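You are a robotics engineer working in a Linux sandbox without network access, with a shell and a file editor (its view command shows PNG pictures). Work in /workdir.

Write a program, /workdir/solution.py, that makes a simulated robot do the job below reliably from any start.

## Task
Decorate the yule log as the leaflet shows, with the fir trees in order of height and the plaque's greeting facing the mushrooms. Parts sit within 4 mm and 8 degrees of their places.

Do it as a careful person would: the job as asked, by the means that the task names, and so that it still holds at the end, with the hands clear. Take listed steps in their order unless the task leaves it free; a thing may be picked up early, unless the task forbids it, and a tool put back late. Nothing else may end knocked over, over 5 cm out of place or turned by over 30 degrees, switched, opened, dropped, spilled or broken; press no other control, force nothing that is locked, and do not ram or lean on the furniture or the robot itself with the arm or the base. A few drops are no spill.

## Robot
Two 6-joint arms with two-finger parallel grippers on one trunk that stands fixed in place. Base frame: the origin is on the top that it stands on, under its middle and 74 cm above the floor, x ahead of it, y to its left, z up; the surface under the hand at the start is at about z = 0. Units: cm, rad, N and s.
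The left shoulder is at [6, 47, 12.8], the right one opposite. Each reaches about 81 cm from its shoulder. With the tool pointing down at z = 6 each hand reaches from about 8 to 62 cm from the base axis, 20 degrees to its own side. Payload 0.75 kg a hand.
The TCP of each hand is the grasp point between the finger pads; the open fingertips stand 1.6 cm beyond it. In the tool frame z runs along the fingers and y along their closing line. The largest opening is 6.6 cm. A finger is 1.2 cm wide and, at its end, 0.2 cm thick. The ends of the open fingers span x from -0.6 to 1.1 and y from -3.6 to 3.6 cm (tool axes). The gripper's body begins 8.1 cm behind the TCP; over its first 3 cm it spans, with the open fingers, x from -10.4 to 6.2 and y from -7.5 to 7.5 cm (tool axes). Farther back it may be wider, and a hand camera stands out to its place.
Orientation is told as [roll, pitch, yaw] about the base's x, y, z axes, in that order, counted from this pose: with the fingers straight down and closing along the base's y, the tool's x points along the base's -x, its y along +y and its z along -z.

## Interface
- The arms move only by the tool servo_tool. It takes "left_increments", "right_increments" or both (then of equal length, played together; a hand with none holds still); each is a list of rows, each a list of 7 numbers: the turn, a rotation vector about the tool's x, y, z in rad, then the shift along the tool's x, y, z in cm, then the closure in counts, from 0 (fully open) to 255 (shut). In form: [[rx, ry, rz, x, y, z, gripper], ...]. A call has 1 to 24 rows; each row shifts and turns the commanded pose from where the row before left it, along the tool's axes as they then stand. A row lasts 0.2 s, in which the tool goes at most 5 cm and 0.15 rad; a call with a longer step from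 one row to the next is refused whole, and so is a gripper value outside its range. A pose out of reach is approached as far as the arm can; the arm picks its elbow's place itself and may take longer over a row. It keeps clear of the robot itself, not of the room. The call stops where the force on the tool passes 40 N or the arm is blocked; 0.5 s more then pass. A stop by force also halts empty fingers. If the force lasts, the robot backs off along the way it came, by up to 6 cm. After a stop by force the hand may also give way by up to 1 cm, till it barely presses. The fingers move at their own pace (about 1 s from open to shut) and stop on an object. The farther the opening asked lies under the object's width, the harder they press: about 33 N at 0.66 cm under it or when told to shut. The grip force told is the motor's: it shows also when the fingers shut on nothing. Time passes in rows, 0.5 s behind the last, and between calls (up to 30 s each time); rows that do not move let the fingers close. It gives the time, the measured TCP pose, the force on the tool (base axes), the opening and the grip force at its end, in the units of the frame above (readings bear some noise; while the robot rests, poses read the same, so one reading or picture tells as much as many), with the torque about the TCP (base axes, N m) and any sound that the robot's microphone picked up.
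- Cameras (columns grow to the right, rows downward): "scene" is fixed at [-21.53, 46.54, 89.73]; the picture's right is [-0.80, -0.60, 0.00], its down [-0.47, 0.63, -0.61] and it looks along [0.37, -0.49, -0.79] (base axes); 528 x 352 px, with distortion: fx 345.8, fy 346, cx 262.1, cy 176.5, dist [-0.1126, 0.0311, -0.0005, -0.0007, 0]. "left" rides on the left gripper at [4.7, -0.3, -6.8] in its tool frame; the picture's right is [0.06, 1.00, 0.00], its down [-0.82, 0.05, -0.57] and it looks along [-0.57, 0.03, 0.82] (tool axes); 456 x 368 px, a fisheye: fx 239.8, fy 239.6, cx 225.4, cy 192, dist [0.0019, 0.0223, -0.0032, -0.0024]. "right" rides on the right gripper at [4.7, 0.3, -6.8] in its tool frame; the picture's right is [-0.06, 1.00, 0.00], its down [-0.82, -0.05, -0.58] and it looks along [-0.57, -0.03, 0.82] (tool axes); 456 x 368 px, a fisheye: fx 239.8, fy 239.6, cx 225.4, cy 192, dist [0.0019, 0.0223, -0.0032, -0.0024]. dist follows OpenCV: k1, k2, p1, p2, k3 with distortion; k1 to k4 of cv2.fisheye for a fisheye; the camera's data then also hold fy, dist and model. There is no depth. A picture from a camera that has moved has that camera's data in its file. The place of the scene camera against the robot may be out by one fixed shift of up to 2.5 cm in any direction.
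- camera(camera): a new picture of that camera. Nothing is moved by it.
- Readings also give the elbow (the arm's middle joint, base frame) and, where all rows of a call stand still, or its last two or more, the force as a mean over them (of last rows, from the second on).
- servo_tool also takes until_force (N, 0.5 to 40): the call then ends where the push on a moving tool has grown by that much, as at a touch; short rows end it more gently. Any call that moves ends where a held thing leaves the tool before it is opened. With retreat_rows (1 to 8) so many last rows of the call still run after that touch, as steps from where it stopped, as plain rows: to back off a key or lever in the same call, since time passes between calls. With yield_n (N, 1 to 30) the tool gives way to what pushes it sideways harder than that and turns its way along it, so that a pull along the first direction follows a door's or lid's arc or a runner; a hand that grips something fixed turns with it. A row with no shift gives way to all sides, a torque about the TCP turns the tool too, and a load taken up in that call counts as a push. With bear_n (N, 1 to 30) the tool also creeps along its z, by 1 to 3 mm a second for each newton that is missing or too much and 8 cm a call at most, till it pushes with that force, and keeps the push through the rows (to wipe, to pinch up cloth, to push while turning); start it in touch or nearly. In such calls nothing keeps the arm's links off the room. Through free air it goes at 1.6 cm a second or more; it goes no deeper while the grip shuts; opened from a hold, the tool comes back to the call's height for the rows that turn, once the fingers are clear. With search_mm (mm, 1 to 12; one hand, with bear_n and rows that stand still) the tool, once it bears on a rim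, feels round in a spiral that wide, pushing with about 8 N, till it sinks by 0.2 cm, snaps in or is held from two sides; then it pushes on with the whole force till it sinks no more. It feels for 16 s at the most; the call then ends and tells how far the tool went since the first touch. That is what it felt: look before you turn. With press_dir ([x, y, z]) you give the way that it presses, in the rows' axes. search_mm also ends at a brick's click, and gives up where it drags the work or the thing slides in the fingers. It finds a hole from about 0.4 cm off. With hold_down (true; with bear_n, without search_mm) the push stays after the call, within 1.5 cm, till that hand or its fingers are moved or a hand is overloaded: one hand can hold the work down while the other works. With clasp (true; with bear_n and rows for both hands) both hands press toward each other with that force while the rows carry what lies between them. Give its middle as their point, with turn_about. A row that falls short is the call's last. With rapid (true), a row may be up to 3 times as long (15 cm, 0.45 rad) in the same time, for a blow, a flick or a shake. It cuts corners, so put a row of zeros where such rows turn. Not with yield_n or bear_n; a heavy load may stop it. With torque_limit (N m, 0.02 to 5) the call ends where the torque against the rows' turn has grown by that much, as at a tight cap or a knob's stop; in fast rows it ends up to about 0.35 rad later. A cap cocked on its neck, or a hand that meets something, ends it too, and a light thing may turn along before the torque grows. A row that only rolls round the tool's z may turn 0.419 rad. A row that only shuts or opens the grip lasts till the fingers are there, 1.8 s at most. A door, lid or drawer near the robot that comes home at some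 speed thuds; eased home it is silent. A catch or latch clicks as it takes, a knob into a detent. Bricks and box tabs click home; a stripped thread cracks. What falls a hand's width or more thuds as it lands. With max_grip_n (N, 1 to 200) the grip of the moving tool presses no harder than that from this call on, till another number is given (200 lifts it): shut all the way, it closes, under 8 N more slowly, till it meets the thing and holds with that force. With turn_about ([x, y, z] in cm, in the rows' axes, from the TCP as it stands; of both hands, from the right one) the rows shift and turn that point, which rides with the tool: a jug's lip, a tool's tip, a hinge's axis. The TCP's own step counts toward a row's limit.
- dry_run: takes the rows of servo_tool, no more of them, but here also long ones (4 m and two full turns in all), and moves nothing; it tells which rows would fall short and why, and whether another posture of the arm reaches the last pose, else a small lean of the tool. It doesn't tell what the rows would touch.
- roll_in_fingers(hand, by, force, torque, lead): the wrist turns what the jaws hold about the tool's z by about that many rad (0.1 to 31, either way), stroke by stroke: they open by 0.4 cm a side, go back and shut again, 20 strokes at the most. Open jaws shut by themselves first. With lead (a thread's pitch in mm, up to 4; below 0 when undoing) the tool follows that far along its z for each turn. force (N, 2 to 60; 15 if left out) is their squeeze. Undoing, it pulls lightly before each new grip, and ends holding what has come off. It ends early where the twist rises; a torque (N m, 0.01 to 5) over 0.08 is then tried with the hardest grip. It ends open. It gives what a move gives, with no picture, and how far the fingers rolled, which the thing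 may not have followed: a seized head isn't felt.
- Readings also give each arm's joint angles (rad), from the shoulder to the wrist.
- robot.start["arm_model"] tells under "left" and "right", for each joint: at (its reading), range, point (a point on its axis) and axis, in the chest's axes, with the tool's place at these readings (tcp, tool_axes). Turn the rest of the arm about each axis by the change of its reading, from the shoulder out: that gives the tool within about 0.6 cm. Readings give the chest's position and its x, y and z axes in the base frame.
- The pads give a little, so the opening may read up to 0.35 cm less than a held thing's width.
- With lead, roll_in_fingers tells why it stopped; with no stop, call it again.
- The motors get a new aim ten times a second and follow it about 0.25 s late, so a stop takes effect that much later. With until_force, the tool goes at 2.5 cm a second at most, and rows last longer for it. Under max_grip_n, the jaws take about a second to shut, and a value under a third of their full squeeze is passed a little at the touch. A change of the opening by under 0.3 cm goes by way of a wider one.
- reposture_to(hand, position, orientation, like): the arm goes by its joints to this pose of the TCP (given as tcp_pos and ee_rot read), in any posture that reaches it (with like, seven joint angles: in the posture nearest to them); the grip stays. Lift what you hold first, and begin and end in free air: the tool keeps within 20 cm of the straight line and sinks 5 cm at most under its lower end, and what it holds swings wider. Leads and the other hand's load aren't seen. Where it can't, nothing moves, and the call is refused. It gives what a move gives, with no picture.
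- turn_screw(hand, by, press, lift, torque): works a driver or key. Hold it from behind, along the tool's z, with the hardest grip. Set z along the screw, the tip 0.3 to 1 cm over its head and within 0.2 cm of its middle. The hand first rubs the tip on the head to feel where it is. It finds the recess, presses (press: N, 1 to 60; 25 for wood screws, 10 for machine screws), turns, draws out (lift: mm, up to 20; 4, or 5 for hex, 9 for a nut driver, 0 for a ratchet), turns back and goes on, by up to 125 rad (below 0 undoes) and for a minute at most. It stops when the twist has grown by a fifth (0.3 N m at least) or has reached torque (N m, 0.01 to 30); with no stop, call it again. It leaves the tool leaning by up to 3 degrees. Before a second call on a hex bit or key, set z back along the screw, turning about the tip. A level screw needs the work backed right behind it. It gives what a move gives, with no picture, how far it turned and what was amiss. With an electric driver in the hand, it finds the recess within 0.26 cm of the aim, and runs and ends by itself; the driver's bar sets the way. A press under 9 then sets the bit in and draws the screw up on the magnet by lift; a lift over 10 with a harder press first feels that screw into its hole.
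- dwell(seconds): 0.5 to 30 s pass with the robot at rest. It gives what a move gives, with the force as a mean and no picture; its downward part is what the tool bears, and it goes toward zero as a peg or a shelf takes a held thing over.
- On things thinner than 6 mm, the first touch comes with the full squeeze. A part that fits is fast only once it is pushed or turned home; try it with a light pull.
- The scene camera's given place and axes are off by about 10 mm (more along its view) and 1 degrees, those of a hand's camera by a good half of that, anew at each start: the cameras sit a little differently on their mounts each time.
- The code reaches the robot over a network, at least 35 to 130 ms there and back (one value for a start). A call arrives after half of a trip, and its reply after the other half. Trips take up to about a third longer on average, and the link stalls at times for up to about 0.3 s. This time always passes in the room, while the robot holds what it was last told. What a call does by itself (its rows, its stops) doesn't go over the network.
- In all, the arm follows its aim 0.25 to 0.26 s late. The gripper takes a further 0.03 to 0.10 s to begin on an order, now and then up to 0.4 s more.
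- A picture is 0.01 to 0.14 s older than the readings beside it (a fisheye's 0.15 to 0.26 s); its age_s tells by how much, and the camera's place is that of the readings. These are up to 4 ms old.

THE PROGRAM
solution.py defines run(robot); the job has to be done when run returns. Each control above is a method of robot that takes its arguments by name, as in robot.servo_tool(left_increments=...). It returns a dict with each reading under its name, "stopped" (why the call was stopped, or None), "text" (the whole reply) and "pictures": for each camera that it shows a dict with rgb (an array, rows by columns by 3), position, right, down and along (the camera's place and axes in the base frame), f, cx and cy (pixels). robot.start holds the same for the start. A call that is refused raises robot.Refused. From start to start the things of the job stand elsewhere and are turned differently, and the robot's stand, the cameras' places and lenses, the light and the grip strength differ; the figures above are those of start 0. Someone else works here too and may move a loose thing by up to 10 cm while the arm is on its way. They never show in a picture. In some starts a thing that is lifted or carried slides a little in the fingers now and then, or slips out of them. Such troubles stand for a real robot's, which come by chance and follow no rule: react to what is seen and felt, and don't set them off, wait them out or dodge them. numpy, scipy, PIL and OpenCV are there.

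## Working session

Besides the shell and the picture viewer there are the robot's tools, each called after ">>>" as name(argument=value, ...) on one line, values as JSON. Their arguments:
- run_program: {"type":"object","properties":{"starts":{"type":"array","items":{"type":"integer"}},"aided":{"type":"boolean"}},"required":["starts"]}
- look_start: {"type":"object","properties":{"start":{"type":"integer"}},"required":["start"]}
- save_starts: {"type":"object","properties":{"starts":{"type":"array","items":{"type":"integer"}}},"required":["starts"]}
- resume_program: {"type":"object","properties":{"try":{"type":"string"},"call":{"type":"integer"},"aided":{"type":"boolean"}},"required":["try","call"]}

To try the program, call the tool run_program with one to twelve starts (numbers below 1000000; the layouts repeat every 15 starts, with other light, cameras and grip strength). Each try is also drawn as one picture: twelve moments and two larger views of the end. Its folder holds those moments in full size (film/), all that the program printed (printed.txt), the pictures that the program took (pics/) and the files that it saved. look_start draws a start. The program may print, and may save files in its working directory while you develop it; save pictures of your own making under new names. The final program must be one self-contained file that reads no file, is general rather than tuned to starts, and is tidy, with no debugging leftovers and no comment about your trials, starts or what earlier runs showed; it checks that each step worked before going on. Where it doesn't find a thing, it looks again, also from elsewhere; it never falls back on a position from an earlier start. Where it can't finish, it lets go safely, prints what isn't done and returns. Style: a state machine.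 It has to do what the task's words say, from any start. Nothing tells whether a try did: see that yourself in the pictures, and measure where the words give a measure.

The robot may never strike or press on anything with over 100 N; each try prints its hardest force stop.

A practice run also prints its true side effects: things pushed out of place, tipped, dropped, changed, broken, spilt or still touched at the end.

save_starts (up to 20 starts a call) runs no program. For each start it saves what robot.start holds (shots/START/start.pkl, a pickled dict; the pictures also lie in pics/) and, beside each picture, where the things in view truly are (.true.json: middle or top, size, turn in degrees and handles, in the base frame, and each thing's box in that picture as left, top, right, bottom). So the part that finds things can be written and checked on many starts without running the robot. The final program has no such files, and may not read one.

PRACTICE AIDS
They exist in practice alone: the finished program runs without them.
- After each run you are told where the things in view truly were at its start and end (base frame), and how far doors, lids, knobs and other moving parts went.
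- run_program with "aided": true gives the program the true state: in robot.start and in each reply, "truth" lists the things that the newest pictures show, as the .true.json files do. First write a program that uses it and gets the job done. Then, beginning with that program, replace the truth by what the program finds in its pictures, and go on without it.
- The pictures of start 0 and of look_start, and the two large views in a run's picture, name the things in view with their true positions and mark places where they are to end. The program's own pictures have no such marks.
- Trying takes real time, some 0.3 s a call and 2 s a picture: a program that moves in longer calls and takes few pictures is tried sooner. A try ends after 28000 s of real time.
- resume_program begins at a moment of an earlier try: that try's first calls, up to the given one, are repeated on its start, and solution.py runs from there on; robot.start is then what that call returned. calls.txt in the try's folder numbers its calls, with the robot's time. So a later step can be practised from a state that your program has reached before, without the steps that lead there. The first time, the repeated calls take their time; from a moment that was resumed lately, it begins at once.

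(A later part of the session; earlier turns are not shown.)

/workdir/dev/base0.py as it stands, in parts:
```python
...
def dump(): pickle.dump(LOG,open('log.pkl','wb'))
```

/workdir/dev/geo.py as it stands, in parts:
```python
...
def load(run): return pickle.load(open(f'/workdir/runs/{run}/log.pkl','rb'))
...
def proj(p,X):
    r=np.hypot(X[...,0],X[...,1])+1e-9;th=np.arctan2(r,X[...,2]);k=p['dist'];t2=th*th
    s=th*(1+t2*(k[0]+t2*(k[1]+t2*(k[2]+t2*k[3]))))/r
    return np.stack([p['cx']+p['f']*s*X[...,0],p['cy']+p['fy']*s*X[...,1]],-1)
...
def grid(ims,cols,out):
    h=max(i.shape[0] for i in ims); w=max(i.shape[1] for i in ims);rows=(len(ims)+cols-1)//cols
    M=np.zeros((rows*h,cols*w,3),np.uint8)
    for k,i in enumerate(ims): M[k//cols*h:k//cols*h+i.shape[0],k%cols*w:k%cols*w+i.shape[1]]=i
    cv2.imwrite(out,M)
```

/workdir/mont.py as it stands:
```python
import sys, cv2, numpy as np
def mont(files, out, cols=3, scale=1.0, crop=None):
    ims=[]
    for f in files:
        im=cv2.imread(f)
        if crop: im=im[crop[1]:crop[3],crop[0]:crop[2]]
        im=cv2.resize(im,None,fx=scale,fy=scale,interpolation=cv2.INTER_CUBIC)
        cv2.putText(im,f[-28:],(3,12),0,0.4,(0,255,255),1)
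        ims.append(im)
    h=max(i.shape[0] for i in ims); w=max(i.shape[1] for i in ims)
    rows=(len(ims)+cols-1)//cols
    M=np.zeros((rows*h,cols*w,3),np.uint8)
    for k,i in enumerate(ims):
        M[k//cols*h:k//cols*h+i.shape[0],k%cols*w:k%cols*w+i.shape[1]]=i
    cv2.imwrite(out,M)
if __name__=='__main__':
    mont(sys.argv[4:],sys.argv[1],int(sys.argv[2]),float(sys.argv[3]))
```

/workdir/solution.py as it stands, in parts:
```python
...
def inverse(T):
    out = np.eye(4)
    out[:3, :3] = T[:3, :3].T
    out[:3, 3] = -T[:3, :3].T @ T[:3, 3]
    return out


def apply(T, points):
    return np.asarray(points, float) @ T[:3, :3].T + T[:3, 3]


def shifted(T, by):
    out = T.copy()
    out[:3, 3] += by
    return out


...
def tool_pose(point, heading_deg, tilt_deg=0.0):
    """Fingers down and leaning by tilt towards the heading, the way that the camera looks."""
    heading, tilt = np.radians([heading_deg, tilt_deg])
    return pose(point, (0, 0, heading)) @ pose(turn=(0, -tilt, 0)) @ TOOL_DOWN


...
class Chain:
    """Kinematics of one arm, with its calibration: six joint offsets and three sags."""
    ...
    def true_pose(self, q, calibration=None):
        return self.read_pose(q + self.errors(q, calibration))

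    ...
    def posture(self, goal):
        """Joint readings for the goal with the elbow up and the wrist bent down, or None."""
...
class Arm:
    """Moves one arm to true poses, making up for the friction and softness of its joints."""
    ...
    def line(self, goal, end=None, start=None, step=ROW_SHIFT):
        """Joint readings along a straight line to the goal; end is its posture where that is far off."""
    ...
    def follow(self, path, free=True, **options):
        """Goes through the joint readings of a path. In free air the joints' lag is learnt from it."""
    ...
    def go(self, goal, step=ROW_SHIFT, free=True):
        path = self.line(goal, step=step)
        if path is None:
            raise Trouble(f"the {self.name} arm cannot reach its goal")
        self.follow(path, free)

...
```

View /workdir/start0/pics/000_scene.png

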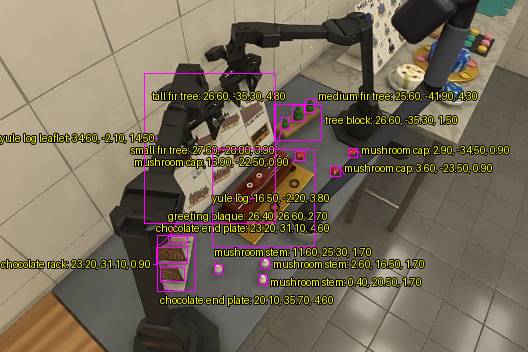

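```bash
cd /workdir; python3 mont.py view/a.png 3 1.4 runs/006_start7/pics/04*_right.png; ls runs/004_start7/pics | head -80 | tr '\n' ' '; ls runs/003_start0/pics | tr '\n' ' '; cat dev/wire.py; cat dev/ba.py
```

```text
000_left.json 000_left.png 000_right.json 000_right.png 000_scene.json 000_scene.png 005_left.json 005_left.png 007_left.json 007_left.png 009_left.json 009_left.png 012_left.json 012_left.png 014_left.json 014_left.png 017_left.json 017_left.png 019_left.json 019_left.png 024_left.json 024_left.png 028_left.json 028_left.png 031_left.json 031_left.png 035_left.json 035_left.png 039_left.json 039_left.png 041_left.json 041_left.png 045_right.json 045_right.png 048_right.json 048_right.png 050_right.json 050_right.png 052_right.json 052_right.png 055_right.json 055_right.png 057_right.json 057_right.png 060_right.json 060_right.png 063_right.json 063_right.png 067_right.json 067_right.png 070_right.json 070_right.png 073_right.json 073_right.png 077_right.json 077_right.png 082_left.json 082_left.png 083_right.json 083_right.png 084_scene.json 084_scene.png 000_left.json 000_left.png 000_right.json 000_right.png 000_scene.json 000_scene.png 007_left.json 007_left.png 009_left.json 009_left.png 012_left.json 012_left.png 014_left.json 014_left.png 016_left.json 016_left.png 019_left.json 019_left.png 021_left.json 021_left.png 024_left.json 024_left.png 026_left.json 026_left.png 029_left.json 029_left.png 031_right.json 031_right.png 034_right.json 034_right.png 036_right.json 036_right.png 039_right.json 039_right.png 041_right.json 041_right.png 044_right.json 044_right.png 046_right.json 046_right.png 047_scene.json 047_scene.png from ba import *
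def poly(im,p,T,pts,box,s,col=(0,255,0),closed=False):
    pts=np.array(pts,float)
    if closed: pts=np.r_[pts,pts[:1]]
    X=np.concatenate([np.linspace(a,b,10) for a,b in zip(pts[:-1],pts[1:])])
    uv=(proj(p,ap(inv(T),X))-box[:2]+.5)*s-.5
    cv2.polylines(im,[np.round(uv*16).astype(np.int32)],False,col,1,cv2.LINE_AA,4)
def boxw(im,p,T,lo,hi,box,s,col):
    for z in(lo[2],hi[2]): poly(im,p,T,[[lo[0],lo[1],z],[hi[0],lo[1],z],[hi[0],hi[1],z],[lo[0],hi[1],z]],box,s,col,True)
    for x in(lo[0],hi[0]):
        for y in(lo[1],hi[1]): poly(im,p,T,[[x,y,lo[2]],[x,y,hi[2]]],box,s,col)
def gam(im): return np.clip(255*(im/255.)**0.6,0,255).astype(np.uint8)
from geo import *
from scipy.optimize import least_squares
np.set_printoptions(precision=2,suppress=True,linewidth=150)
G=dict(zb=.6,hx=3.,h1=9.3,h2=4.3,h3=0.,zt=7.6,ro=.95,ri=.55,s0=-3.6,s1=-10.2,so=.8,si=.5,rx=-4.8,r1=8.5,r2=3,r3=-8.,Ro=1.6,Ri=1.15,rz=1.1,bx=8.,by=16.,wy=14.,wx=4.7,wz=2.2,lw=3.8)
def line(a,b,n,out,ch,tag):
    a=np.array(a,float);b=np.array(b,float);t=(np.arange(n)+.5)/n
    return [(a+(b-a)*k,(b-a)/np.linalg.norm(b-a),np.array(out,float),ch,tag) for k in t]
def circ(c,r,n,sg,ch,tag):
    o=[]
    for a in np.arange(n)*2*np.pi/n:
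        d=np.array([np.cos(a),np.sin(a),0]);o.append((np.array(c)+r*d,np.array([-d[1],d[0],0]),sg*d,ch,tag))
    return o
def model(g,cam):
    E=[]
    for s in(1,-1):
        z=g['zb'] if s*cam[0]<8 else 0
        E+=line([s*g['bx'],-15.5,z],[s*g['bx'],15.5,z],24,[s,0,0],0,'board')
        z=g['zb'] if s*cam[1]<16 else 0
        E+=line([-7.5,s*g['by'],z],[7.5,s*g['by'],z],14,[0,s,0],0,'board')
        z=g['wz'] if s*cam[1]<14 else g['zb']
        E+=line([g['hx']-4.2,s*g['wy'],z],[g['hx']+4.2,s*g['wy'],z],10,[0,-s,0],0,'wall')
        for x,o in((g['so'],s),(g['si'],-s)):
            E+=line([g['hx']+s*x,g['s0']-.2,g['zt']],[g['hx']+s*x,g['s1']+.2,g['zt']],8,[o,0,0],1,'slot')
        for y,o in((g['s0'],1),(g['s1'],-1)):
            E+=line([g['hx']+s*g['si'],y,g['zt']],[g['hx']+s*g['so'],y,g['zt']],1,[0,o,0],1,'slot')*3
    for k in'123':
        E+=circ([g['hx'],g['h'+k],g['zt']],g['ro'],16,1,1,'hole')+circ([g['hx'],g['h'+k],g['zt']],g['ri'],10,-1,1,'hole')
        c=np.array([g['rx'],g['r'+k],0])
        for r,sg,n in((g['Ro'],-1,16),(g['Ri'],1,12)):
            for e in circ(c,r,n,sg,0,'ring'):
                e[0][2]=g['zb'] if (cam-e[0])@(-e[2])>0 else g['rz'];E.append(e)
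    return [np.array([e[i] for e in E]) for i in range(5)]
def hitbox(X,cam,lo,hi):
    d=cam-X;t1=(lo-X)/d;t2=(hi-X)/d
    a=np.minimum(t1,t2).max(1);b=np.maximum(t1,t2).min(1);return (b>np.maximum(a,0.01))&(a<1)
def feats(p):
    f=p['rgb'].astype(np.float32)
    dark=cv2.dilate(((f.max(2)<62)&(f.max(2)-f.min(2)<14)).astype(np.uint8),np.ones((1,1)))
    dark=cv2.dilate(cv2.morphologyEx(dark,cv2.MORPH_OPEN,np.ones((11,11))),np.ones((11,11)))
    return [cv2.GaussianBlur(x,(0,0),.7) for x in (f[...,1]-f[...,2],f[...,2]*.5+f[...,1]*.5)],dark
def geom(p,T,M):
    Ti=inv(T);uv=proj(p,ap(Ti,M[0]));t=proj(p,ap(Ti,M[0]+.01*M[1]))-uv;o=proj(p,ap(Ti,M[0]+.01*M[2]))-uv
    n=np.c_[t[:,1],-t[:,0]];n/=np.linalg.norm(n,axis=1)[:,None];n*=np.sign((n*o).sum(1))[:,None];return uv,n
def samp(f,uv): return cv2.remap(f,uv[...,0].astype(np.float32),uv[...,1].astype(np.float32),cv2.INTER_CUBIC,borderMode=cv2.BORDER_REPLICATE)
def measure(p,F,T,M,half):
    uv,n=geom(p,T,M);s=np.arange(-half-1,half+1.01,.5);q=uv[:,None]+s[None,:,None]*n[:,None]
    pr=np.where(M[3][:,None]==0,samp(F[0][0],q),samp(F[0][1],q));g=pr[:,:-2]-pr[:,2:];s=s[1:-1]
    k=np.argmax(g*np.exp(-.5*(s/half)**2),1);i=np.arange(len(k));k=np.clip(k,1,len(s)-2)
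    for _ in range(2): k=np.clip(k+(g[i,k+1]>g[i,k])-1*(g[i,k-1]>g[i,k]),1,len(s)-2)
    a,b,c=g[i,k-1],g[i,k],g[i,k+1];d=s[k]+.5*np.clip(.5*(a-c)/np.minimum(a-2*b+c,-1e-6),-1,1)
    e=uv+d[:,None]*n;ok=(b>np.where(M[3]==0,5,12))&(e[:,0]>4)&(e[:,0]<451)&(e[:,1]>4)&(e[:,1]<363)
    ok&=~hitbox(M[0],T[:3,3],np.array([-.9,-12.8,.7]),np.array([6.9,12.8,7.5]))
    ok&=F[1][np.clip(e[:,1].astype(int),0,367),np.clip(e[:,0].astype(int),0,455)]==0
    return e,n,ok,d
def fit(p,F,T,g,halves):
    for h in halves:
        M=model(g,T[:3,3]);e,n,ok,d=measure(p,F,T,M,h)
        f=lambda v:np.r_[((proj(p,ap(inv(T@se3(v)),M[0][ok]))-e[ok])*n[ok]).sum(1),v[:3]*3,v[3:]*20]
        T=T@se3(least_squares(f,np.zeros(6),loss='cauchy',f_scale=max(h/5,.4),max_nfev=12).x)
    e,n,ok,d=measure(p,F,T,M,2);return T,(ok&(abs(d)<1.2)).sum()
def draw(p,T,M,s=2,ok=None):
    im=zoom(p['rgb'],(0,0,456,368),s);uv,n=geom(p,T,M)
    for k,u in enumerate(uv):
        if abs(u).max()<999: cv2.circle(im,tuple(np.round((u+.5)*s-.5).astype(int).tolist()),1,(0,255,0) if ok is None or ok[k] else (255,0,255),-1)
    return im
if __name__=='__main__':
    V=[]
    for run in('003_start0','004_start7'):
        for j,d in enumerate(load(run)):
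            c,r=d[1],d[2]
            if c=='scene':continue
            lg=[x for x in r['truth'] if x['name']=='yule log']
            if not lg: continue
            p=r['pictures'][c];T=camT(p);T[:3,3]-=[*lg[0]['centre'][:2],0];F=feats(p);best=(0,0)
            for a in(-.08,-.04,0,.04,.08):
                for b in(-.05,0,.05):
                    x=fit(p,F,T@se3(np.r_[0,0,0,a,b,0]),G,[12,8,5,3])
                    if x[1]>best[1]:best=x
            print(run,j,c,best[1],end=' | ')
            if best[1]>90:V.append(dict(run=run,j=j,c=c,p=p,F=F,T0=T,T=best[0],last=d[3] if len(d)>3 else None))
    pickle.dump(V,open('V.pkl','wb'))
    grid([draw(v['p'],v['T'],model(G,v['T'][:3,3]),1) for v in V[::2]][:12],4,'../view/a.png')
```

View /workdir/view/a.png

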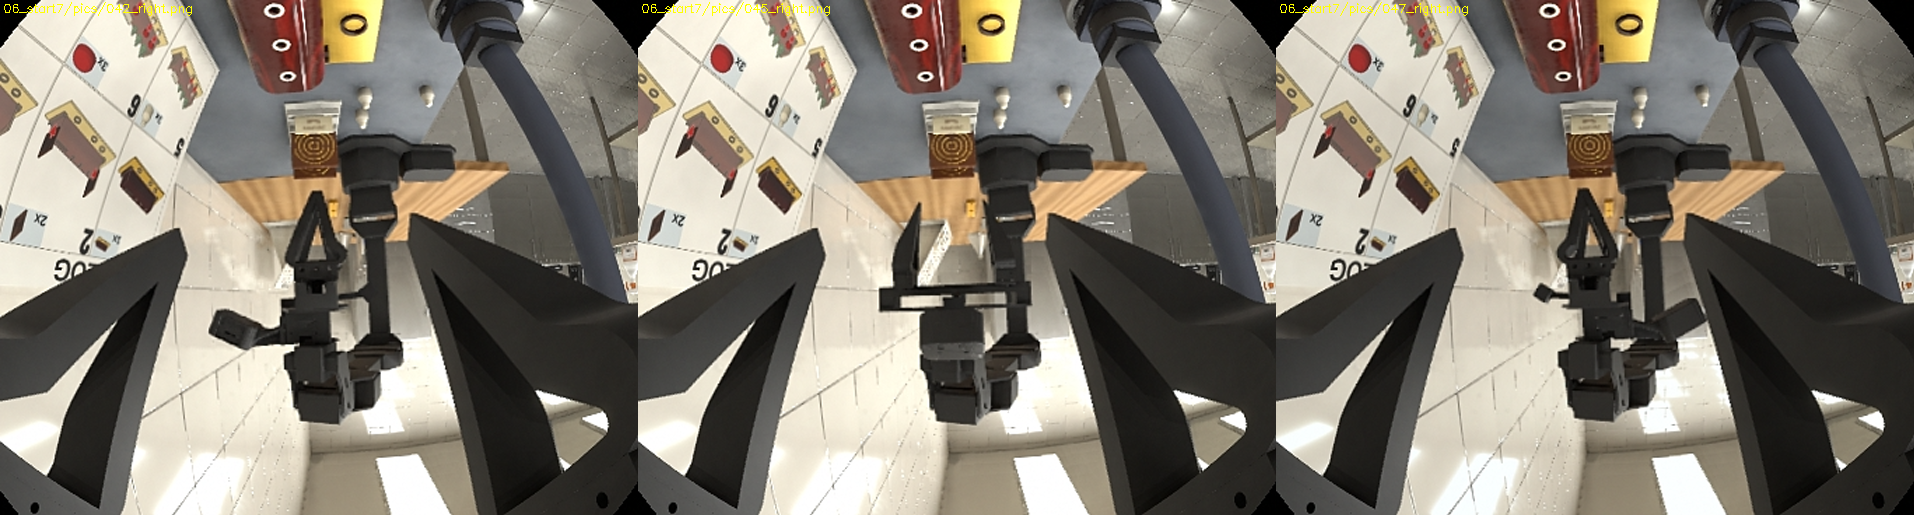

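```bash
cd /workdir; cat > build.sh <<'E'
#!/bin/sh
# build.sh [extra files]: concatenates src/*.py (and extras) into solution.py and dev/sol.py
cd /workdir; cat src/*.py > dev/sol.py; cat src/*.py "$@" > solution.py
E
chmod +x build.sh; cat src/*.py > dev/sol.py; cd dev; cat > g1.py <<'E'
from geo import *
import sol
from sol import Chain, apply, inverse
st=pickle.load(open('../shots/7/start.pkl','rb'))
L,R=Chain(st,'left'),Chain(st,'right')
L.calibration=np.r_[np.radians([-.28,.17,-.09,-.73,1.81,-.84]),0,.004,.005]
R.calibration=np.r_[np.radians([-.42,.23,-.37,.6,1.12,-1.56]),0,.008,0]
G,M=pickle.load(open('F.pkl','rb'))
ims=[]
for k,(t,c,r,l) in enumerate(load('006_start7')):
    p=r['pictures'][c];C=R.true_pose(l['q'])@M[(7,'right')];T=L.true_pose(l['oq'])
    s=20;a,b=np.meshgrid(np.arange(-13,13,1/s),np.arange(-24,4,1/s))
    X=np.stack([a,0*a,b],-1) if k!=1 else np.stack([0*a,a,b],-1)
    uv=proj(p,apply(inverse(C)@T,X)).astype(np.float32)
    im=cv2.remap(np.clip(255*(p['rgb'][...,::-1]/255.)**.55,0,255).astype(np.uint8),uv[...,0],uv[...,1],cv2.INTER_CUBIC)
    for x in range(-12,13,2): cv2.line(im,((x+13)*s,0),((x+13)*s,im.shape[0]),(0,200,0) if x else (0,0,255),1);cv2.putText(im,str(x),((x+13)*s,10),0,.4,(255,0,0))
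    for z in range(-24,4,2): cv2.line(im,(0,(z+24)*s),(im.shape[1],(z+24)*s),(0,200,0) if z else (0,0,255),1);cv2.putText(im,str(z),(0,(z+24)*s),0,.4,(255,0,0))
    ims.append(im)
grid(ims,3,'../view/a.png')
E
python3 g1.py
```

```text
(no output)
```

View /workdir/view/a.png

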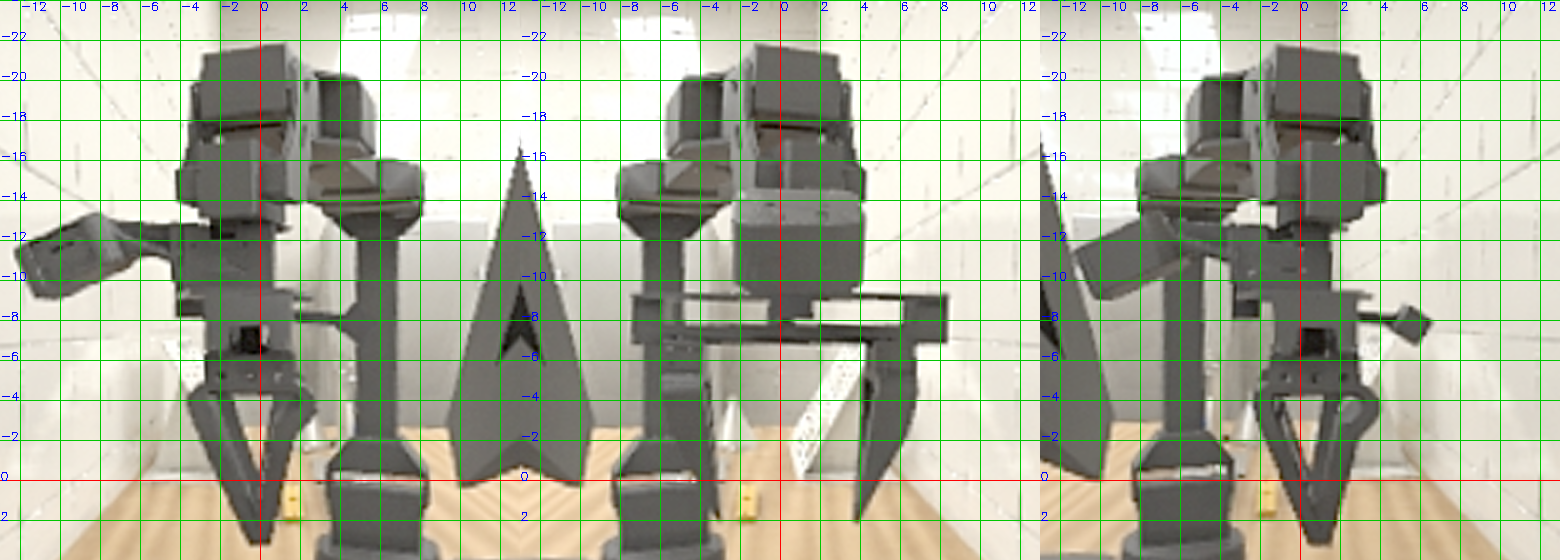

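```bash
cd /workdir
cat > dev/exp5.py <<'E'

import pickle
LOG=[]
def snap(robot,A,tag=''):
    time.sleep(.3); r=robot.camera(camera=A.name); LOG.append((tag,A.name,r,dict(q=A.q,gap=A.gap)))
def travel(A,T):
    q=A.chain.posture(T)
    if q is None: print('no posture',A.name,T[:3,3]);return False
    p=A.line(T,q);A.follow(p);return True
def run(robot):
    L,R=Arm(robot,'left'),Arm(robot,'right')
    for A,s in((L,1),(R,-1)):
        A.go(shifted(A.pose,[-7,0,4]))
        travel(A,tool_pose([18,36*s,28],-70*s,-10));snap(robot,A,'survey')
    for A,s in((L,1),(R,-1)):
        for tag,p,h,t in(('survey',[14,22,28],-90,-10),('log',[18,8,24],-90,-5),('log',[19,-2,24],-170,-5),('log',[15,4,22],-10,0),('log',[18,4,19],-70,22),('leaflet',[17,14,25],0,5),('survey',[12,28,24],0,-5)):
            if travel(A,tool_pose([p[0],p[1]*s,p[2]],h*s,t)): snap(robot,A,tag)
    pickle.dump((robot.start,LOG),open('log.pkl','wb'))
E
./build.sh dev/exp5.py; python3 - <<'E'
import pickle,numpy as np
for s in range(15):
    st=pickle.load(open(f'/workdir/shots/{s}/start.pkl','rb'));print(s,st['left_tcp_pos'],st['right_tcp_pos'],st['left_ee_rot'],st['chest position'])
print(st['arm_model']['left']['range'],st.keys())
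E
```

```text
0 [27.6, 8.98, 26.08] [32.77, -13.39, 23.52] [0.012, 0.005, 0.0] [-0.01, -0.01, 12.8]
1 [31.16, 16.54, 23.6] [27.51, -9.2, 23.57] [0.009, 0.007, -0.003] [0.01, 0.01, 12.8]
2 [27.88, 7.97, 25.83] [27.31, -22.59, 31.36] [0.011, 0.007, 0.0] [0.02, -0.0, 12.81]
3 [28.56, 20.97, 27.19] [29.98, -47.03, 26.83] [0.008, 0.007, 0.0] [-0.0, -0.01, 12.8]
4 [33.44, 11.91, 23.49] [32.6, -13.94, 23.6] [0.012, 0.007, -0.002] [-0.01, 0.0, 12.81]
5 [28.33, 6.19, 28.65] [31.41, -16.31, 23.59] [0.01, 0.009, -0.002] [0.0, 0.01, 12.81]
6 [29.88, 19.07, 29.03] [30.03, -47.05, 28.69] [0.007, 0.005, 0.0] [-0.01, -0.0, 12.79]
7 [28.03, 7.6, 29.61] [32.07, -15.27, 28.83] [0.009, 0.005, -0.002] [0.01, -0.01, 12.81]
8 [27.61, 8.86, 25.86] [30.31, -18.3, 23.67] [0.01, 0.005, -0.002] [0.01, -0.01, 12.8]
9 [32.3, 14.48, 23.56] [30.68, -17.67, 23.66] [0.009, 0.009, -0.002] [0.02, -0.0, 12.8]
10 [27.59, 9.07, 29.33] [33.17, -12.44, 23.53] [0.011, 0.005, 0.0] [0.02, -0.01, 12.79]
11 [31.11, 17.03, 23.63] [30.04, -47.0, 32.58] [0.01, 0.007, 0.0] [0.0, -0.01, 12.8]
12 [28.4, 5.83, 23.5] [30.44, -18.13, 29.87] [0.009, 0.007, -0.002] [-0.0, 0.01, 12.81]
13 [33.32, 12.19, 25.89] [29.97, -47.07, 25.46] [0.009, 0.007, 0.004] [0.02, -0.0, 12.79]
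14 [33.04, 12.17, 23.68] [31.48, -16.3, 23.65] [0.01, 0.01, 0.011] [-0.0, -0.01, 12.8]
[[-3.05433, 3.05433], [-1.81514, 1.22173], [0.0, 0.0], [0.03491, 3.10669], [-3.05433, 3.05433], [-1.8326, 2.19911], [-3.05433, 3.05433]] dict_keys(['stopped', 'text', 'time', 'left_tcp_pos', 'left_ee_rot', 'left_wrist_force', 'left_moment', 'left_finger_gap', 'left_grip_force', 'left_joint angles', 'left_elbow', 'right_tcp_pos', 'right_ee_rot', 'right_wrist_force', 'right_moment', 'right_finger_gap', 'right_grip_force', 'right_joint angles', 'right_elbow', 'chest position', 'chest axes', 'pictures', 'arm_model'])
```

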